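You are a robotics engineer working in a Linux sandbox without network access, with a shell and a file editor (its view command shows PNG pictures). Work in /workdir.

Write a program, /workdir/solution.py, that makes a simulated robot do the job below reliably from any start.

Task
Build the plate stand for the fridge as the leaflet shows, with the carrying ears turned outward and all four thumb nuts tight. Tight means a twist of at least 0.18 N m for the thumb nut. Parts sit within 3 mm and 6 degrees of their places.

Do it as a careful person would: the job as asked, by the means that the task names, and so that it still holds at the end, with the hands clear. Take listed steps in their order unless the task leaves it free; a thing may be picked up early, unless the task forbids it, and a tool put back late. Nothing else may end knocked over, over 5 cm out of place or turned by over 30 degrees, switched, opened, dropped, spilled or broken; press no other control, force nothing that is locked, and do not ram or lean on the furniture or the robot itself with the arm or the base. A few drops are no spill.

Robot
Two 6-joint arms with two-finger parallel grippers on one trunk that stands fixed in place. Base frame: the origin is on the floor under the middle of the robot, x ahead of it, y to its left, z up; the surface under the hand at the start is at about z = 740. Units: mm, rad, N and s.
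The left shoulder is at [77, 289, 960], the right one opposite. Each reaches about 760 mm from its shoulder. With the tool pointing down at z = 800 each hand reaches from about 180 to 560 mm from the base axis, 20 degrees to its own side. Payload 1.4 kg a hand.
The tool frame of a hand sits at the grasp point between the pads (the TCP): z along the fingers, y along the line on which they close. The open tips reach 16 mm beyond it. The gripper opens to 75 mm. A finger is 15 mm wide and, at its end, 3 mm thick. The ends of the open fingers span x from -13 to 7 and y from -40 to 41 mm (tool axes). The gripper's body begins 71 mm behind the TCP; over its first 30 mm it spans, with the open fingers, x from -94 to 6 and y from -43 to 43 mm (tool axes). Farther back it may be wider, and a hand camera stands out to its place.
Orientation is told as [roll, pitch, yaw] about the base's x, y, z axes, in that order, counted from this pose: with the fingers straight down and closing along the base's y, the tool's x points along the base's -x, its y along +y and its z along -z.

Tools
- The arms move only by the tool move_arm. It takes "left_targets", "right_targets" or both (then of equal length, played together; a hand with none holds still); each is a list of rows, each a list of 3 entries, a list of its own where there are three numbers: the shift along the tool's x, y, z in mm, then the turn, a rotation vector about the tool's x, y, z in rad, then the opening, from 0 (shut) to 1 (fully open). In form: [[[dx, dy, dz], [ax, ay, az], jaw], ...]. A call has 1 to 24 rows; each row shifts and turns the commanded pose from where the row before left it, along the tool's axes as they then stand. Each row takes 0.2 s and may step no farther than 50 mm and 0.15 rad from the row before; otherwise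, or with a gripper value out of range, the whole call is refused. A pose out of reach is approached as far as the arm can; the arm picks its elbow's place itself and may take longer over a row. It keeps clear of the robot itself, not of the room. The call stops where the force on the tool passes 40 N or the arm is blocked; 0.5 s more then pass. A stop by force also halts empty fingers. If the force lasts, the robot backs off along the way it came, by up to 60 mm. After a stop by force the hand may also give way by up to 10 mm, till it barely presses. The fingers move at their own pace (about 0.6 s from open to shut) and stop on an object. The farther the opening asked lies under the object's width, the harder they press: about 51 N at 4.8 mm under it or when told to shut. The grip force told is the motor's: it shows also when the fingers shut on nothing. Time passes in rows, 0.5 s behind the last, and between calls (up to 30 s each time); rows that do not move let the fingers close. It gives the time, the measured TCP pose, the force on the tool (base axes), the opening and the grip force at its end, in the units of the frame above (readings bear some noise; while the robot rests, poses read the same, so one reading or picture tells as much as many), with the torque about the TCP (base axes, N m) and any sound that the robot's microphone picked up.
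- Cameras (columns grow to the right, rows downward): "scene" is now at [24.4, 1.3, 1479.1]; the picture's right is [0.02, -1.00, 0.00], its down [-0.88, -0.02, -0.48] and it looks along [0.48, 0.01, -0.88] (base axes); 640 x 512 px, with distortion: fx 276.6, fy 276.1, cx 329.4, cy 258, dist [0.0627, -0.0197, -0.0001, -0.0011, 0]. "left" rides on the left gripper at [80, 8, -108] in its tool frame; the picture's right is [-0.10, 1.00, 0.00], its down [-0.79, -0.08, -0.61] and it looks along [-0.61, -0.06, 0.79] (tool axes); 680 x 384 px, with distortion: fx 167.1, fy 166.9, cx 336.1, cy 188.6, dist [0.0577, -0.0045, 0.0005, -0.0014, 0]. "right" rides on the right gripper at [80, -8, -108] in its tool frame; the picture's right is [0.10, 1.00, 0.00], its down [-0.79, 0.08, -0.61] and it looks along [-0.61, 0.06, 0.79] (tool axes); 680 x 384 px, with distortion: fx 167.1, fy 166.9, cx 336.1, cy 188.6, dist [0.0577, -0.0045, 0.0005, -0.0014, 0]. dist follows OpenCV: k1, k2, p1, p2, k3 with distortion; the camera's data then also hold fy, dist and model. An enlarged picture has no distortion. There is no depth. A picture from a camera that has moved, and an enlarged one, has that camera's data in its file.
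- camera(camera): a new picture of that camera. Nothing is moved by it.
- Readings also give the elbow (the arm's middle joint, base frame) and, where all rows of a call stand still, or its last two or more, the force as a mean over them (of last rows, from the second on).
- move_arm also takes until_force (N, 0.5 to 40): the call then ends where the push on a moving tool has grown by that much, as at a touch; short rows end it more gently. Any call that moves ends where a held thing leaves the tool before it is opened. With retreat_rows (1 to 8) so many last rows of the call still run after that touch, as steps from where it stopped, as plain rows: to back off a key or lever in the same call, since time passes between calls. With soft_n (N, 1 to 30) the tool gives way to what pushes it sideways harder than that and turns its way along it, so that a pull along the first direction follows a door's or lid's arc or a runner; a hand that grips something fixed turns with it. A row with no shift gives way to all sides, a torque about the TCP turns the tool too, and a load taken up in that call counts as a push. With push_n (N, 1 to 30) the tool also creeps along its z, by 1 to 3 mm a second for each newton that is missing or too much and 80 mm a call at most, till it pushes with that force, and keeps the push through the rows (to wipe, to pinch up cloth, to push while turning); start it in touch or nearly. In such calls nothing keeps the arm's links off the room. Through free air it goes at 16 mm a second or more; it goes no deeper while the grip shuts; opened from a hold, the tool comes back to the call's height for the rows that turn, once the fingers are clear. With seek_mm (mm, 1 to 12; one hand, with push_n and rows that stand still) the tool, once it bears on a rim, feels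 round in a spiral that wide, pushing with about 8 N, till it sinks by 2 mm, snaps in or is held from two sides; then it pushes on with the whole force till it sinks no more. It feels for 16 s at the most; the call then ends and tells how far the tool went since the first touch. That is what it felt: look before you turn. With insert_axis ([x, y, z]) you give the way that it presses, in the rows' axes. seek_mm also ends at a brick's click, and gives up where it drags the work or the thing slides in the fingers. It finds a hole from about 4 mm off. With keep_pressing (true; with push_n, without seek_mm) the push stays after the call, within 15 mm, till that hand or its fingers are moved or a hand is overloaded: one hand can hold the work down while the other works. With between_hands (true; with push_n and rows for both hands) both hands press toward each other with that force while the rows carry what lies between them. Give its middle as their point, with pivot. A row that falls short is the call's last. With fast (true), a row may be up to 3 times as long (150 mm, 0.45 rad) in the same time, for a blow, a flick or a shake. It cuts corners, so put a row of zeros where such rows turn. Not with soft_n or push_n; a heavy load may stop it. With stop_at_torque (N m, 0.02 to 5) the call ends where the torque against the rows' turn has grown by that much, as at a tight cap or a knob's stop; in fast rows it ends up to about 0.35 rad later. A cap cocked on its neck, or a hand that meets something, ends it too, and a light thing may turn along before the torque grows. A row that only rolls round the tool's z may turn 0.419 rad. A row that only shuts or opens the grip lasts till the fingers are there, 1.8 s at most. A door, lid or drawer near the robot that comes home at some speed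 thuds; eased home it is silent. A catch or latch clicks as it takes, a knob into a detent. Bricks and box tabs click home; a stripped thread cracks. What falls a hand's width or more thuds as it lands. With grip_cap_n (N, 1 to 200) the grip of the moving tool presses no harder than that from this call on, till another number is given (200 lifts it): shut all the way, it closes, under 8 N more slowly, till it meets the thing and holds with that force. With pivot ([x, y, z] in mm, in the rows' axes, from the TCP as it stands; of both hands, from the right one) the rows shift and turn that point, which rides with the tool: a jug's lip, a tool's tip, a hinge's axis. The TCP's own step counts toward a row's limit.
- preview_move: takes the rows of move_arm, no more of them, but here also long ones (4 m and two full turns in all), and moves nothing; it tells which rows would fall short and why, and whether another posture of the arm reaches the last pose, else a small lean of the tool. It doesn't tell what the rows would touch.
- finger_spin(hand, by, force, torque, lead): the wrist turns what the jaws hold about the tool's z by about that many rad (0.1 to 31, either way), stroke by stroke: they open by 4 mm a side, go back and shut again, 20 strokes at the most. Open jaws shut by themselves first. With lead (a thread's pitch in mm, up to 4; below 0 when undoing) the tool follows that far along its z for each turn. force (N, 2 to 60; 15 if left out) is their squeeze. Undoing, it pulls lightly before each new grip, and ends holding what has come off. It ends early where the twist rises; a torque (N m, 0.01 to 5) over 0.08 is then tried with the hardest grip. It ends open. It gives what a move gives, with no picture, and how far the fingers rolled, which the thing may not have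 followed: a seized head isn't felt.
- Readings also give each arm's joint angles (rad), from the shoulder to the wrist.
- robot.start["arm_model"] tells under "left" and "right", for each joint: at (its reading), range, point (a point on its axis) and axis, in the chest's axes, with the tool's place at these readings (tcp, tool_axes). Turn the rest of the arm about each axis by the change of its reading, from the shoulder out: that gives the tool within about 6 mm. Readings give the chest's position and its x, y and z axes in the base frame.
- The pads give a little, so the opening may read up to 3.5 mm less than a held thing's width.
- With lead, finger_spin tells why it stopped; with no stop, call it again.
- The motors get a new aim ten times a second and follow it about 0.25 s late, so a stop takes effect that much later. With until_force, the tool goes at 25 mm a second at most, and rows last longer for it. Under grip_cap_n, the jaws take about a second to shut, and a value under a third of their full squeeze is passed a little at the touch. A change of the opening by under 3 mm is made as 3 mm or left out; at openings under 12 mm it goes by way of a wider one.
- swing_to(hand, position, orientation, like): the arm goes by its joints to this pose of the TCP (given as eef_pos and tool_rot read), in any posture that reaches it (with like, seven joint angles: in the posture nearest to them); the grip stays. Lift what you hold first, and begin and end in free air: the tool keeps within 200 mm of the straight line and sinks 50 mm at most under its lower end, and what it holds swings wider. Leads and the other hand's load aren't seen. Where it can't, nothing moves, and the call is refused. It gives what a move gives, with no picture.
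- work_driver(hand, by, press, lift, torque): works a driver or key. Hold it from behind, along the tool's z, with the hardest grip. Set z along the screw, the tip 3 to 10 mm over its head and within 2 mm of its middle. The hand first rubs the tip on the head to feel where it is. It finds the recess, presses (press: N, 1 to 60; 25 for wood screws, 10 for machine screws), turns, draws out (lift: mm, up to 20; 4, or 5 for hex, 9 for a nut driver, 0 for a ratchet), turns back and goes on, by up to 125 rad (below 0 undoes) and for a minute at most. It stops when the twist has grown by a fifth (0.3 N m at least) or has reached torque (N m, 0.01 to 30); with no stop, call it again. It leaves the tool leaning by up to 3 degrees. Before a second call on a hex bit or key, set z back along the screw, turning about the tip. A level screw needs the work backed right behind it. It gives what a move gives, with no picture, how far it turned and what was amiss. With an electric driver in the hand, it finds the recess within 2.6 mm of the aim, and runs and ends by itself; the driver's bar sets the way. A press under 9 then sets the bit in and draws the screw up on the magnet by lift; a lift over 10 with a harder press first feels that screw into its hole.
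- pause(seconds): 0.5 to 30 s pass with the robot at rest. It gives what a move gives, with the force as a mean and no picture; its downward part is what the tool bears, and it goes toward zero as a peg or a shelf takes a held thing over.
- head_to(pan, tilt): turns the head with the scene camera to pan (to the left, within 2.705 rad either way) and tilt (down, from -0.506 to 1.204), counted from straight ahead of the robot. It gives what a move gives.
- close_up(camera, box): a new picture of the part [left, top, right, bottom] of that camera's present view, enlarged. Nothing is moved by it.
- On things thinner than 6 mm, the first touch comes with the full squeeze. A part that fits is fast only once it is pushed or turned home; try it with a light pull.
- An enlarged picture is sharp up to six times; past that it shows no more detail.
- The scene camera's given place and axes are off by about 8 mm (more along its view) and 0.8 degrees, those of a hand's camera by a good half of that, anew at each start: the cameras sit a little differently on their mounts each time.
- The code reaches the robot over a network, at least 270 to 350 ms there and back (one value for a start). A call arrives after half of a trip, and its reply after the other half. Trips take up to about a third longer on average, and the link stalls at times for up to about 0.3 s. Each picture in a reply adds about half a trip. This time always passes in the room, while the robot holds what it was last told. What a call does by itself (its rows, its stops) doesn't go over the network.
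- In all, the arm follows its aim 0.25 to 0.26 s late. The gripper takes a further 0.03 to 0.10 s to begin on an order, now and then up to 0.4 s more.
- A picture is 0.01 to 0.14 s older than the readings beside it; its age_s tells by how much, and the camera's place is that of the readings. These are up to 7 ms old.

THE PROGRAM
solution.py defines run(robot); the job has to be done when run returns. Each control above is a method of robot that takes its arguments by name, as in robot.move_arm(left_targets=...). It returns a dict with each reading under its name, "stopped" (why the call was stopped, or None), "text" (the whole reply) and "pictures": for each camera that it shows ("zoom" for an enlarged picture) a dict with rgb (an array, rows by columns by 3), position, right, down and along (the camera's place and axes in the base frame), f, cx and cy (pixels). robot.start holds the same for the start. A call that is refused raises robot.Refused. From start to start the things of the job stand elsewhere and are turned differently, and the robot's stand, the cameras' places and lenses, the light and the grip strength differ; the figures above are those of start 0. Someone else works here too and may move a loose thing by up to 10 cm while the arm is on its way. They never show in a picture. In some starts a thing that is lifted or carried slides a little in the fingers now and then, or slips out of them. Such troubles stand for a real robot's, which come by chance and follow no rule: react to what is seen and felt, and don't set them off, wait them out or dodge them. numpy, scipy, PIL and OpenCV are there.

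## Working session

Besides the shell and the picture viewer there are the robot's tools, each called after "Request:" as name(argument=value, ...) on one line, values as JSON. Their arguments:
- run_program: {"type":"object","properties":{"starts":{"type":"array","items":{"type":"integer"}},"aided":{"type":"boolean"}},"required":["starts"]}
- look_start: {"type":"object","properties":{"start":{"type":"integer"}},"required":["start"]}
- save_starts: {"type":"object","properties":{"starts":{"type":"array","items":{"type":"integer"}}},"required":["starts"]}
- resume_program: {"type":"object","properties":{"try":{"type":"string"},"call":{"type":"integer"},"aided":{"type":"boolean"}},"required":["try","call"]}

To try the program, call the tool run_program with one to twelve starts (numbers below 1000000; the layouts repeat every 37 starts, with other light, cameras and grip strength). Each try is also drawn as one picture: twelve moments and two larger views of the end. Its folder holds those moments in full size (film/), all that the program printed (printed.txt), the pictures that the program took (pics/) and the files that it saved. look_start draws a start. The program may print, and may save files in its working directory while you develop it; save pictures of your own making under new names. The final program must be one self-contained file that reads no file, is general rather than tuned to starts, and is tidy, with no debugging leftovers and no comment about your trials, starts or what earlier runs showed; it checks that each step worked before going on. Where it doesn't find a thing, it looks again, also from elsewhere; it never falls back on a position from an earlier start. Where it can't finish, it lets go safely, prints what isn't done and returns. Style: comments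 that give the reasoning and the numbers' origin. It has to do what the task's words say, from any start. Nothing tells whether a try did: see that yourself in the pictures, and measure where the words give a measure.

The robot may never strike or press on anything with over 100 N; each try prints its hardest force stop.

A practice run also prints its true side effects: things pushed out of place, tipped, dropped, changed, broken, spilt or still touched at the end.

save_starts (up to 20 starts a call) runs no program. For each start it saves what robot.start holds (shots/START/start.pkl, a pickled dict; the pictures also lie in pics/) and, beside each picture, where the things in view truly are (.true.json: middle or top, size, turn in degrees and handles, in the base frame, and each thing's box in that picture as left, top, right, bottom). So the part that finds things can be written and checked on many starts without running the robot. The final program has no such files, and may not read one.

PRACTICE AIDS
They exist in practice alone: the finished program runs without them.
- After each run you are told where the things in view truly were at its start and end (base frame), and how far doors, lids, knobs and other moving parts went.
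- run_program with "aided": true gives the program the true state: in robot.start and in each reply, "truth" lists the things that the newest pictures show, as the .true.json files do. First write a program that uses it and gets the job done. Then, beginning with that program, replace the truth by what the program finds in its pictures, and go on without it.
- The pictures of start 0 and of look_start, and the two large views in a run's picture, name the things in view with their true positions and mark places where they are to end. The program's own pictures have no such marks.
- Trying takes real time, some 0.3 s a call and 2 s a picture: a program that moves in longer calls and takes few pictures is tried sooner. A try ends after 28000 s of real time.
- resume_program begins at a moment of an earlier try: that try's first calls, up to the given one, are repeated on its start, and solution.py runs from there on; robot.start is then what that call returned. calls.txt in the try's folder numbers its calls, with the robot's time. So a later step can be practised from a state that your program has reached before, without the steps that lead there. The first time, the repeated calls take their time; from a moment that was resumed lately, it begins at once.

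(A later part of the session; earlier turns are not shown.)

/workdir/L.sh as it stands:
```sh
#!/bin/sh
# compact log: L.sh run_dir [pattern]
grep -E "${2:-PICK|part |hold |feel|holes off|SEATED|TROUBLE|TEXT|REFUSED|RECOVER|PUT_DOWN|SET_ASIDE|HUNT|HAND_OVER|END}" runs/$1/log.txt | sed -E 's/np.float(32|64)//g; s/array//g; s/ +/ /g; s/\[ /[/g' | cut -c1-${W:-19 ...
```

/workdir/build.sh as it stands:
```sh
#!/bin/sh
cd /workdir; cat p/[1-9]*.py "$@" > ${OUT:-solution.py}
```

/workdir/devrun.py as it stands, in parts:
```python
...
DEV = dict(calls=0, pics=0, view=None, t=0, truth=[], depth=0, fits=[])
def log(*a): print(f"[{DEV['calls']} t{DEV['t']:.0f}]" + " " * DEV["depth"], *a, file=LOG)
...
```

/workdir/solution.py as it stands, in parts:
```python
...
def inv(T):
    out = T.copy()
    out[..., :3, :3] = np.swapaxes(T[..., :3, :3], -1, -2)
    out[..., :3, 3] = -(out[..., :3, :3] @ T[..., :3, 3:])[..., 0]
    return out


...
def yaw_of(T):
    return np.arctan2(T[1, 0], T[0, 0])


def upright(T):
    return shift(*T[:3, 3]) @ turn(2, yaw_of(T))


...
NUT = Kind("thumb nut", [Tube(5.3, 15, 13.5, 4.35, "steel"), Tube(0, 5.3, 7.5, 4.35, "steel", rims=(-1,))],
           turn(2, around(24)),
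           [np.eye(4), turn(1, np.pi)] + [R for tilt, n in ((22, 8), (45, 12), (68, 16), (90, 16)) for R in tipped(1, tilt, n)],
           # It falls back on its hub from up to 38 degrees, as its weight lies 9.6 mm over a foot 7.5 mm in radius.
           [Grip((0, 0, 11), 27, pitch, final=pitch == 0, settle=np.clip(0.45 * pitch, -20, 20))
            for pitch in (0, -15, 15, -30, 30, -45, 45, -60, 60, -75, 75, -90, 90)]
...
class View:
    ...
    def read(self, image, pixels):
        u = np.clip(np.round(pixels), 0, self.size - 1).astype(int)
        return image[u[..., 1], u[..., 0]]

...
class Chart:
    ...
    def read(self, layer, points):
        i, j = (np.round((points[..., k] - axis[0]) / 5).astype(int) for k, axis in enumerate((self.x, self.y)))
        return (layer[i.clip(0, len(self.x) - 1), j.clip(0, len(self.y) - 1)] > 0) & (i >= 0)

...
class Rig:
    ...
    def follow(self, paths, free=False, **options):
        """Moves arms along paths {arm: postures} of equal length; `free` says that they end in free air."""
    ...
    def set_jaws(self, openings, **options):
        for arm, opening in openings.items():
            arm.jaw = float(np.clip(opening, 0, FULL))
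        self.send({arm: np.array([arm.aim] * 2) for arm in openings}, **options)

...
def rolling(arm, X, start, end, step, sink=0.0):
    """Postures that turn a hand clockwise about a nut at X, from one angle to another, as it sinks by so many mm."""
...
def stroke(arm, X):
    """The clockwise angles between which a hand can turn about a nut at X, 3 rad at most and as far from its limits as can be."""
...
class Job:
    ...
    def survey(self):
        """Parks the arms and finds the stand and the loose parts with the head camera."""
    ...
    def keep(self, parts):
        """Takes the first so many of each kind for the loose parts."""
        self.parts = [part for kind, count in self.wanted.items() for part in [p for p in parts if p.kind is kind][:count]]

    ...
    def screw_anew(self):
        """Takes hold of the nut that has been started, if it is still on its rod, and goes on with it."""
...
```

```bash
cd /workdir && cat > exp2.py <<'EOF'
def exp_undo(s, arm, X):
    X = upright(X); first, last = stroke(arm, X); a = (first + last) / 2
    s.rig.set_jaws({arm: 38}); s.rig.follow({arm: rolling(arm, X, 0, a, 0.14)}); s.rig.set_jaws({arm: 0})
    for k in range(16):
        s.rig.follow({arm: rolling(arm, X, a, a - 0.02, 0.02)}); a -= 0.02
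        log("TEXT UNDO", k, "tq %.2f" % arm.torque, "yaw %.3f" % yaw_of(inv(X) @ arm.pose @ inv(NUT.grips[0].held)), arm.opening)
    raise RuntimeError("done")
def experiment(n):
    DEV["cap"] = 900; keep = Job.assemble
    def assemble(s):
        keep(s); s.survey(); log("TEXT ALL DONE")
        if n in (19, 7):
            s.started = s.seated[-2][1]; Job.screw = exp_undo; s.screw_anew()
    Job.assemble = assemble
EOF
./build.sh devrun.py exp2.py; python3 -c "exec(open('solution.py').read())"; rm -rf log.txt frames.pkl ov st
```

```text
(no output)
```

Request:
run_program(starts=[12,19,18,7], aided=true)

```text
start 12: the program ran to its end; ended at 2131 s after 768 calls; force stops 0; side effects: none; picture: runs/017_start12/film.png
truly, at the start (base frame, mm): plate stand base middle [426.0, 50.0, 836.0], turned 4.0 degrees; plate ring middle [295.0, -239.0, 755.0], turned 145.0 degrees; plate bar middle [398.0, 374.0, 762.0], turned -71.0 degrees; plate bar middle [449.0, 392.0, 762.0], turned -71.0 degrees; plate bar middle [500.0, 410.0, 762.0], turned -71.0 degrees; plate bar middle [603.0, 460.0, 746.0], turned 107.0 degrees; carrying ear middle [296.0, 406.0, 764.0], turned 72.0 degrees; carrying ear middle [360.0, 241.0, 762.0], turned -105.0 degrees; short sleeve middle [562.0, -66.0, 769.0], turned -28.0 degrees; long sleeve middle [535.0, -149.0, 787.0], turned -90.0 degrees; short sleeve middle [489.0, -75.0, 769.0], turned 109.0 degrees; long sleeve middle [535.0, -203.0, 787.0], turned -90.0 degrees; short sleeve middle [475.0, -257.0, 777.0], turned -90.0 degrees; long sleeve middle [535.0, -257.0, 787.0], turned -90.0 degrees; short sleeve middle [664.0, -264.0, 769.0], turned 123.0 degrees; long sleeve middle [535.0,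 -311.0, 787.0], turned -90.0 degrees
truly, at the end (base frame, mm): plate stand base middle [304.0, 51.0, 836.0], turned -85.0 degrees; plate ring middle [304.0, 50.0, 765.0], turned 154.0 degrees; plate bar middle [260.0, 46.0, 822.0], turned 95.0 degrees; plate bar middle [349.0, 54.0, 822.0], turned 95.0 degrees; plate bar middle [349.0, 55.0, 910.0], turned 95.0 degrees; plate bar middle [260.0, 47.0, 910.0], turned 95.0 degrees; carrying ear middle [316.0, -79.0, 922.0], turned 4.0 degrees; carrying ear middle [294.0, 181.0, 922.0], turned -175.0 degrees; short sleeve middle [338.0, 174.0, 787.0], turned -8.0 degrees; long sleeve middle [339.0, 175.0, 865.0], turned -30.0 degrees; short sleeve middle [270.0, -73.0, 787.0], turned -91.0 degrees; long sleeve middle [248.0, 167.0, 865.0], turned -2.0 degrees; short sleeve middle [359.0, -65.0, 787.0], turned 92.0 degrees; long sleeve middle [359.0, -65.0, 865.0], turned -70.0 degrees; short sleeve middle [249.0, 167.0, 787.0], turned 151.0 degrees; long sleeve middle [270.0, -72.0, 865.0], turned -24.0 degrees
The plate stand is built, and its four thumb nuts are tight.

start 19: the program ran to its end; ended at 1435 s after 528 calls; force stops 0; side effects: none; picture: runs/017_start19/film.png
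truly, at the start (base frame, mm): plate stand base middle [324.0, 112.0, 836.0], turned 3.0 degrees; plate ring middle [255.0, -200.0, 755.0], turned -90.0 degrees; plate bar middle [320.0, 445.0, 762.0], turned -93.0 degrees; plate bar middle [374.0, 442.0, 762.0], turned -93.0 degrees; plate bar middle [480.0, 506.0, 761.0], turned 79.0 degrees; plate bar middle [555.0, 463.0, 746.0], turned 88.0 degrees; carrying ear middle [238.0, 522.0, 764.0], turned -93.0 degrees; carrying ear middle [210.0, 304.0, 754.0], turned 2.0 degrees; short sleeve middle [453.0, -84.0, 777.0], turned 85.0 degrees; long sleeve middle [485.0, -99.0, 787.0], turned -90.0 degrees; short sleeve middle [426.0, 3.0, 769.0], turned -62.0 degrees; long sleeve middle [485.0, -153.0, 787.0], turned -90.0 degrees; short sleeve middle [563.0, -219.0, 769.0], turned -104.0 degrees; long sleeve middle [485.0, -207.0, 787.0], turned -90.0 degrees; short sleeve middle [425.0, -261.0, 777.0], turned -90.0 degrees; long sleeve middle [485.0, -261.0, 787.0], turned -90.0 degrees
truly, at the end (base frame, mm): plate stand base middle [301.0, 101.0, 836.0], turned 75.0 degrees; plate ring middle [301.0, 102.0, 765.0], turned -75.0 degrees; plate bar middle [345.0, 89.0, 822.0], turned -105.0 degrees; plate bar middle [257.0, 112.0, 822.0], turned 75.0 degrees; plate bar middle [257.0, 112.0, 910.0], turned -106.0 degrees; plate bar middle [345.0, 88.0, 910.0], turned -105.0 degrees; carrying ear middle [335.0, 225.0, 922.0], turned 165.0 degrees; carrying ear middle [210.0, 304.0, 754.0], turned 2.0 degrees; short sleeve middle [225.0, -3.0, 787.0], turned -86.0 degrees; long sleeve middle [313.0, -27.0, 865.0], turned -45.0 degrees; short sleeve middle [376.0, 205.0, 787.0], turned 87.0 degrees; long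 sleeve middle [376.0, 204.0, 865.0], turned -79.0 degrees; short sleeve middle [312.0, -27.0, 787.0], turned -75.0 degrees; long sleeve middle [226.0, -3.0, 865.0], turned -31.0 degrees; short sleeve middle [290.0, 228.0, 787.0], turned 95.0 degrees; long sleeve middle [290.0, 229.0, 865.0], turned -30.0 degrees
Not finished, as the ear gets no nearer to its place. Still to fit: 1 x ear, 4 x thumb nut.

start 18: the program ran to its end; ended at 1279 s after 317 calls; force stops 0; side effects: none; picture: runs/017_start18/film.png
truly, at the start (base frame, mm): plate stand base middle [424.0, 77.0, 836.0], turned -47.0 degrees; plate ring middle [250.0, -321.0, 755.0], turned 114.0 degrees; plate bar middle [313.0, 413.0, 762.0], turned -92.0 degrees; plate bar middle [367.0, 411.0, 762.0], turned -92.0 degrees; plate bar middle [421.0, 409.0, 762.0], turned -92.0 degrees; plate bar middle [475.0, 408.0, 762.0], turned -92.0 degrees; carrying ear middle [235.0, 466.0, 764.0], turned -56.0 degrees; carrying ear middle [214.0, 336.0, 764.0], turned 133.0 degrees; short sleeve middle [424.0, -126.0, 777.0], turned 128.0 degrees; long sleeve middle [485.0, -149.0, 787.0], turned -90.0 degrees; short sleeve middle [541.0, -192.0, 769.0], turned 14.0 degrees; long sleeve middle [485.0, -203.0, 787.0], turned -90.0 degrees; short sleeve middle [626.0, -240.0, 769.0], turned 35.0 degrees; long sleeve middle [485.0, -257.0, 787.0], turned -90.0 degrees; short sleeve middle [562.0, -287.0, 769.0], turned 88.0 degrees; long sleeve middle [485.0, -311.0, 787.0], turned -90.0 degrees
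truly, at the end (base frame, mm): plate stand base middle [323.0, 56.0, 836.0], turned -108.0 degrees; plate ring middle [322.0, 55.0, 765.0], turned -33.0 degrees; plate bar middle [313.0, 413.0, 762.0], turned -92.0 degrees; plate bar middle [367.0, 411.0, 762.0], turned -92.0 degrees; plate bar middle [421.0, 409.0, 762.0], turned -92.0 degrees; plate bar middle [475.0, 408.0, 762.0], turned -92.0 degrees; carrying ear middle [235.0, 466.0, 764.0], turned -56.0 degrees; carrying ear middle [214.0, 336.0, 764.0], turned 133.0 degrees; short sleeve middle [329.0, -72.0, 787.0], turned 130.0 degrees; long sleeve middle [485.0, -149.0, 787.0], turned -90.0 degrees; short sleeve middle [541.0, -192.0, 769.0], turned 14.0 degrees; long sleeve middle [485.0, -203.0, 787.0], turned -90.0 degrees; short sleeve middle [402.0, 156.0, 787.0], turned 68.0 degrees; long sleeve middle [485.0, -257.0, 787.0], turned -90.0 degrees; short sleeve middle [242.0, -45.0, 787.0], turned 131.0 degrees; long sleeve middle [485.0, -311.0, 787.0], turned -90.0 degrees
Not finished, as the short sleeve gets no nearer to its place. Still to fit: 1 x short sleeve, 2 x bar, 4 x long sleeve, 2 x bar, 2 x ear, 4 x thumb nut.

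start 7: the program ran to its end; ended at 1671 s after 513 calls; force stops 0; side effects: none; picture: runs/017_start7/film.png
truly, at the start (base frame, mm): plate stand base middle [490.0, -63.0, 836.0], turned 167.0 degrees; plate ring middle [347.0, -505.0, 754.0], turned -31.0 degrees; plate bar middle [439.0, 233.0, 762.0], turned -95.0 degrees; plate bar middle [493.0, 228.0, 762.0], turned -95.0 degrees; plate bar middle [547.0, 223.0, 762.0], turned -95.0 degrees; plate bar middle [600.0, 218.0, 762.0], turned -95.0 degrees; carrying ear middle [360.0, 313.0, 764.0], turned -95.0 degrees; carrying ear middle [348.0, 156.0, 764.0], turned 113.0 degrees; short sleeve middle [647.0, -325.0, 769.0], turned -124.0 degrees; long sleeve middle [585.0, -299.0, 787.0], turned -90.0 degrees; short sleeve middle [551.0, -320.0, 777.0], turned 166.0 degrees; long sleeve middle [585.0, -353.0, 787.0], turned -90.0 degrees; short sleeve middle [525.0, -407.0, 777.0], turned -90.0 degrees; long sleeve middle [585.0, -407.0, 787.0], turned -90.0 degrees; short sleeve middle [705.0, -420.0, 769.0], turned -72.0 degrees; long sleeve middle [585.0, -461.0, 787.0], turned -90.0 degrees
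truly, at the end (base frame, mm): plate stand base middle [342.0, -76.0, 836.0], turned 106.0 degrees; plate ring middle [341.0, -77.0, 765.0], turned 104.0 degrees; plate bar middle [299.0, -87.0, 822.0], turned 106.0 degrees; plate bar middle [386.0, -64.0, 822.0], turned 105.0 degrees; plate bar middle [298.0, -89.0, 910.0], turned -74.0 degrees; plate bar middle [385.0, -63.0, 910.0], turned -74.0 degrees; carrying ear middle [360.0, 313.0, 764.0], turned -95.0 degrees; carrying ear middle [349.0, 156.0, 764.0], turned 113.0 degrees; short sleeve middle [354.0, 52.0, 787.0], turned -47.0 degrees; long sleeve middle [418.0, -180.0, 865.0], turned -78.0 degrees; short sleeve middle [332.0, -204.0, 787.0], turned 64.0 degrees; long sleeve middle [331.0, -204.0, 865.0], turned -60.0 degrees; short sleeve middle [418.0, -179.0, 787.0], turned 165.0 degrees; long sleeve middle [354.0, 52.0, 865.0], turned -64.0 degrees; short sleeve middle [267.0, 27.0, 787.0], turned 62.0 degrees; long sleeve middle [266.0, 27.0, 865.0], turned -26.0 degrees
Not finished, as the bar gets no nearer to its place. Still to fit: 1 x bar, 2 x ear, 4 x thumb nut.
```

```bash
cd /workdir; W=150 ./L.sh 017_start12 "PICK|SEATED|TROUBLE|TEXT|REFUSED|PUT_DOWN|SET_ASIDE|HUNT|HAND_OVER|CLOSER|END" | sed -E 's/ err .*//' 
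```

```text
[29 t89] SET_ASIDE
[29 t89] PICK left ear [351.95 237.16 762.26]
[38 t126] PUT_DOWN
[65 t194] PICK right ring [286.69 -241.08 755.4 ]
[73 t234] TEXT STRAYED right [-3.07 18.93 -27.17 -1.1 6.28 3.09] [1.12 0.41 1.31 1.12 1.51 -0.25] time: 233.9 | left_eef_pos: [331.8, 404.8, 1188.8] |
[78 t243] TEXT STRAYED right [-10.6 8.99 17.41 -25.34 -4.93 -4.73] [1.12 0.61 1.77 0.47 1.5 -0.24] time: 242.9 | left_eef_pos: [331.8, 404.9, 1189.2] 
[90 t260] SEATED ring good 0.68 n 497 [-1.17 -0.1 0.05 0.01 -0.1 0.02]
[90 t260] PICK right short sleeve [467.62 -259.43 776.99]
[113 t315] SEATED short sleeve good 0.99 n 177 [0.19 -1.72 -0.21 -0.17 -0.05 -0.05]
[113 t315] PICK right short sleeve [480.97 -77.25 769.08]
[136 t373] SEATED short sleeve good 0.97 n 172 [0.93 -0.05 -0.22 0.01 -0.08 -0.09]
[136 t373] PICK left short sleeve [554.76 -67.78 769.01]
[158 t430] SEATED short sleeve good 0.85 n 199 [-0.38 -0.01 -0.04 0.07 0.17 0.06]
[158 t430] PICK right short sleeve [656.54 -266.5 768.87]
[162 t446] TEXT STRAYED right [4.54 17.58 -26.82 27.19 9.37 -10.38] [-0.15 0.82 1.45 0.18 0.9 -0.69] time: 445.7 | left_eef_pos: [331.6, 402.8, 1181.0
[185 t485] SEATED short sleeve good 0.92 n 193 [1.82 0.45 1.47 0.17 -0.84 -0.02]
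[190 t493] PICK left bar [390.55 372.33 761.86]
[212 t556] SEATED bar good 0.87 n 271 [-0.28 0.01 0.82 0.02 -0.08 -0.35]
[212 t556] PICK left bar [441.31 394.28 761.21]
[235 t609] SEATED bar good 0.97 n 270 [-0.57 0.03 -0.65 -0.01 0.03 0.24]
[235 t609] PICK right long sleeve [528.19 -313.33 786.78]
[257 t658] SEATED long sleeve good 0.92 n 197 [0.93 0.29 -1.36 0.12 -0.06 -0.04]
[257 t658] PICK right long sleeve [527.93 -257.81 785.08]
[278 t702] SEATED long sleeve good 0.92 n 196 [0.88 0.44 -1.75 -0.16 -0.12 0.08]
[278 t702] PICK right long sleeve [528.88 -206.17 785.1 ]
[299 t744] SEATED long sleeve good 0.98 n 172 [1.75 0.92 0.41 -0.01 -0.2 0.05]
[299 t744] PICK right long sleeve [530.72 -151.15 784.66]
[320 t788] SEATED long sleeve good 0.95 n 166 [3.47 0.21 -0.49 0.08 -0.41 0.02]
[324 t796] PICK left bar [491.6 407.63 761.92]
[327 t835] TEXT STRAYED left [-5.63 24.33 -4.75 0.15 9.69 -11.34] [-0.24 0.79 1.41 0.92 1.78 1.62] time: 834.9 | left_eef_pos: [498.4, 400.9, 805.9] |
[348 t872] SEATED bar good 0.97 n 290 [-1.34 -0.26 -0.32 -0. -0.11 -0.05]
[348 t872] PICK left bar [595.37 458.43 745.64]
[353 t898] TEXT STRAYED left [-3.29 -1.71 23.85 -16.12 5.64 -4.72] [-0.33 1.21 0.58 1.19 1.6 -1.65] time: 897.7 | left_eef_pos: [576.3, 524.8, 825.5] 
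[363 t911] HAND_OVER
[389 t966] SEATED bar good 0.87 n 368 [0.53 -0.82 -1.02 -0.17 0.05 -0.08]
[389 t966] PICK left ear [288.49 406.02 761.4 ]
[412 t1049] SEATED ear good 0.79 n 437 [-0.53 -0.42 -0.51 0.42 0.28 -0.04]
[412 t1049] PICK left ear [478.99 190.73 748.13]
[433 t1105] SEATED ear good 0.63 n 424 [-1.03 0.78 -1. 0.12 0.16 0.01]
[437 t1110] PICK right thumb nut [442.94 -356.15 748.33]
[517 t1337] TEXT TIGHTEN most 0.28 at 1.15 [121.27 -41.56 177.54]
[520 t1340] PICK right thumb nut [404.47 -201.81 755.96]
[573 t1489] TEXT TIGHTEN most 0.30 at 1.50 [120.22 49.39 177.48]
[576 t1499] PICK right thumb nut [402.65 -303.86 751.14]
[583 t1516] PUT_DOWN
[590 t1535] PICK left thumb nut [460. -0. 747.5]
[647 t1704] TEXT TIGHTEN most 0.35 at 0.70 [-118.75 43.57 178.9 ]
[654 t1726] HUNT
[656 t1762] CLOSER [290. -160. 740.] []
[656 t1762] HUNT
[658 t1766] CLOSER [460. -160. 740.] []
[658 t1766] HUNT
[661 t1774] CLOSER [290. 320. 740.] []
[661 t1774] HUNT
[663 t1777] CLOSER [460. 320. 740.] []
[663 t1777] HUNT
[666 t1786] CLOSER [630. -160. 740.] []
[666 t1786] HUNT
[668 t1790] CLOSER [290. -320. 740.] []
[668 t1790] HUNT
[670 t1794] CLOSER [460. -320. 740.] []
[670 t1794] HUNT
[673 t1802] CLOSER [290. 480. 740.] []
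[673 t1802] HUNT
[675 t1805] CLOSER [460. 480. 740.] []
[675 t1805] HUNT
[678 t1814] CLOSER [630. -320. 740.] []
[678 t1814] HUNT
[681 t1824] CLOSER [290. 0. 740.] []
[681 t1824] HUNT
[682 t1828] TEXT STRAYED left [3.7 -3.98 -17.7 -12.16 5.14 -7.18] [-0.4 -0.56 1.8 0.78 1.49 -0.09] time: 1828.2 | left_eef_pos: [331.2, 403.4, 1173.4]
[686 t1836] CLOSER [460. 0. 740.] [('th', 363, -115, 754, 0, 1.0)]
[686 t1836] PICK right thumb nut [363.79 -115.54 754.69]
[694 t1858] PUT_DOWN
[700 t1874] PICK left thumb nut [460. -0. 747.5]
[704 t1887] TEXT STRAYED left [-6.12 10.11 0.52 -23.3 -11.3 -8.16] [0.56 1.04 1.01 1.09 1.54 1.82] time: 1886.7 | left_eef_pos: [461.3, -8.0, 793.6] |
[756 t2074] TEXT TIGHTEN most 0.33 at -0.20 [-120.04 -46.22 178.22]
[760 t2096] TEXT STRAYED left [2.37 -21.49 0.07 -22.24 -1.63 6.5 ] [-0.4 -0.54 1.79 0.79 1.49 -0.09] time: 2095.6 | left_eef_pos: [333.1, 404.5, 1174.
[765 t2098] TEXT ALL DONE
[768 t2098] END cpu 699 303 pics
```

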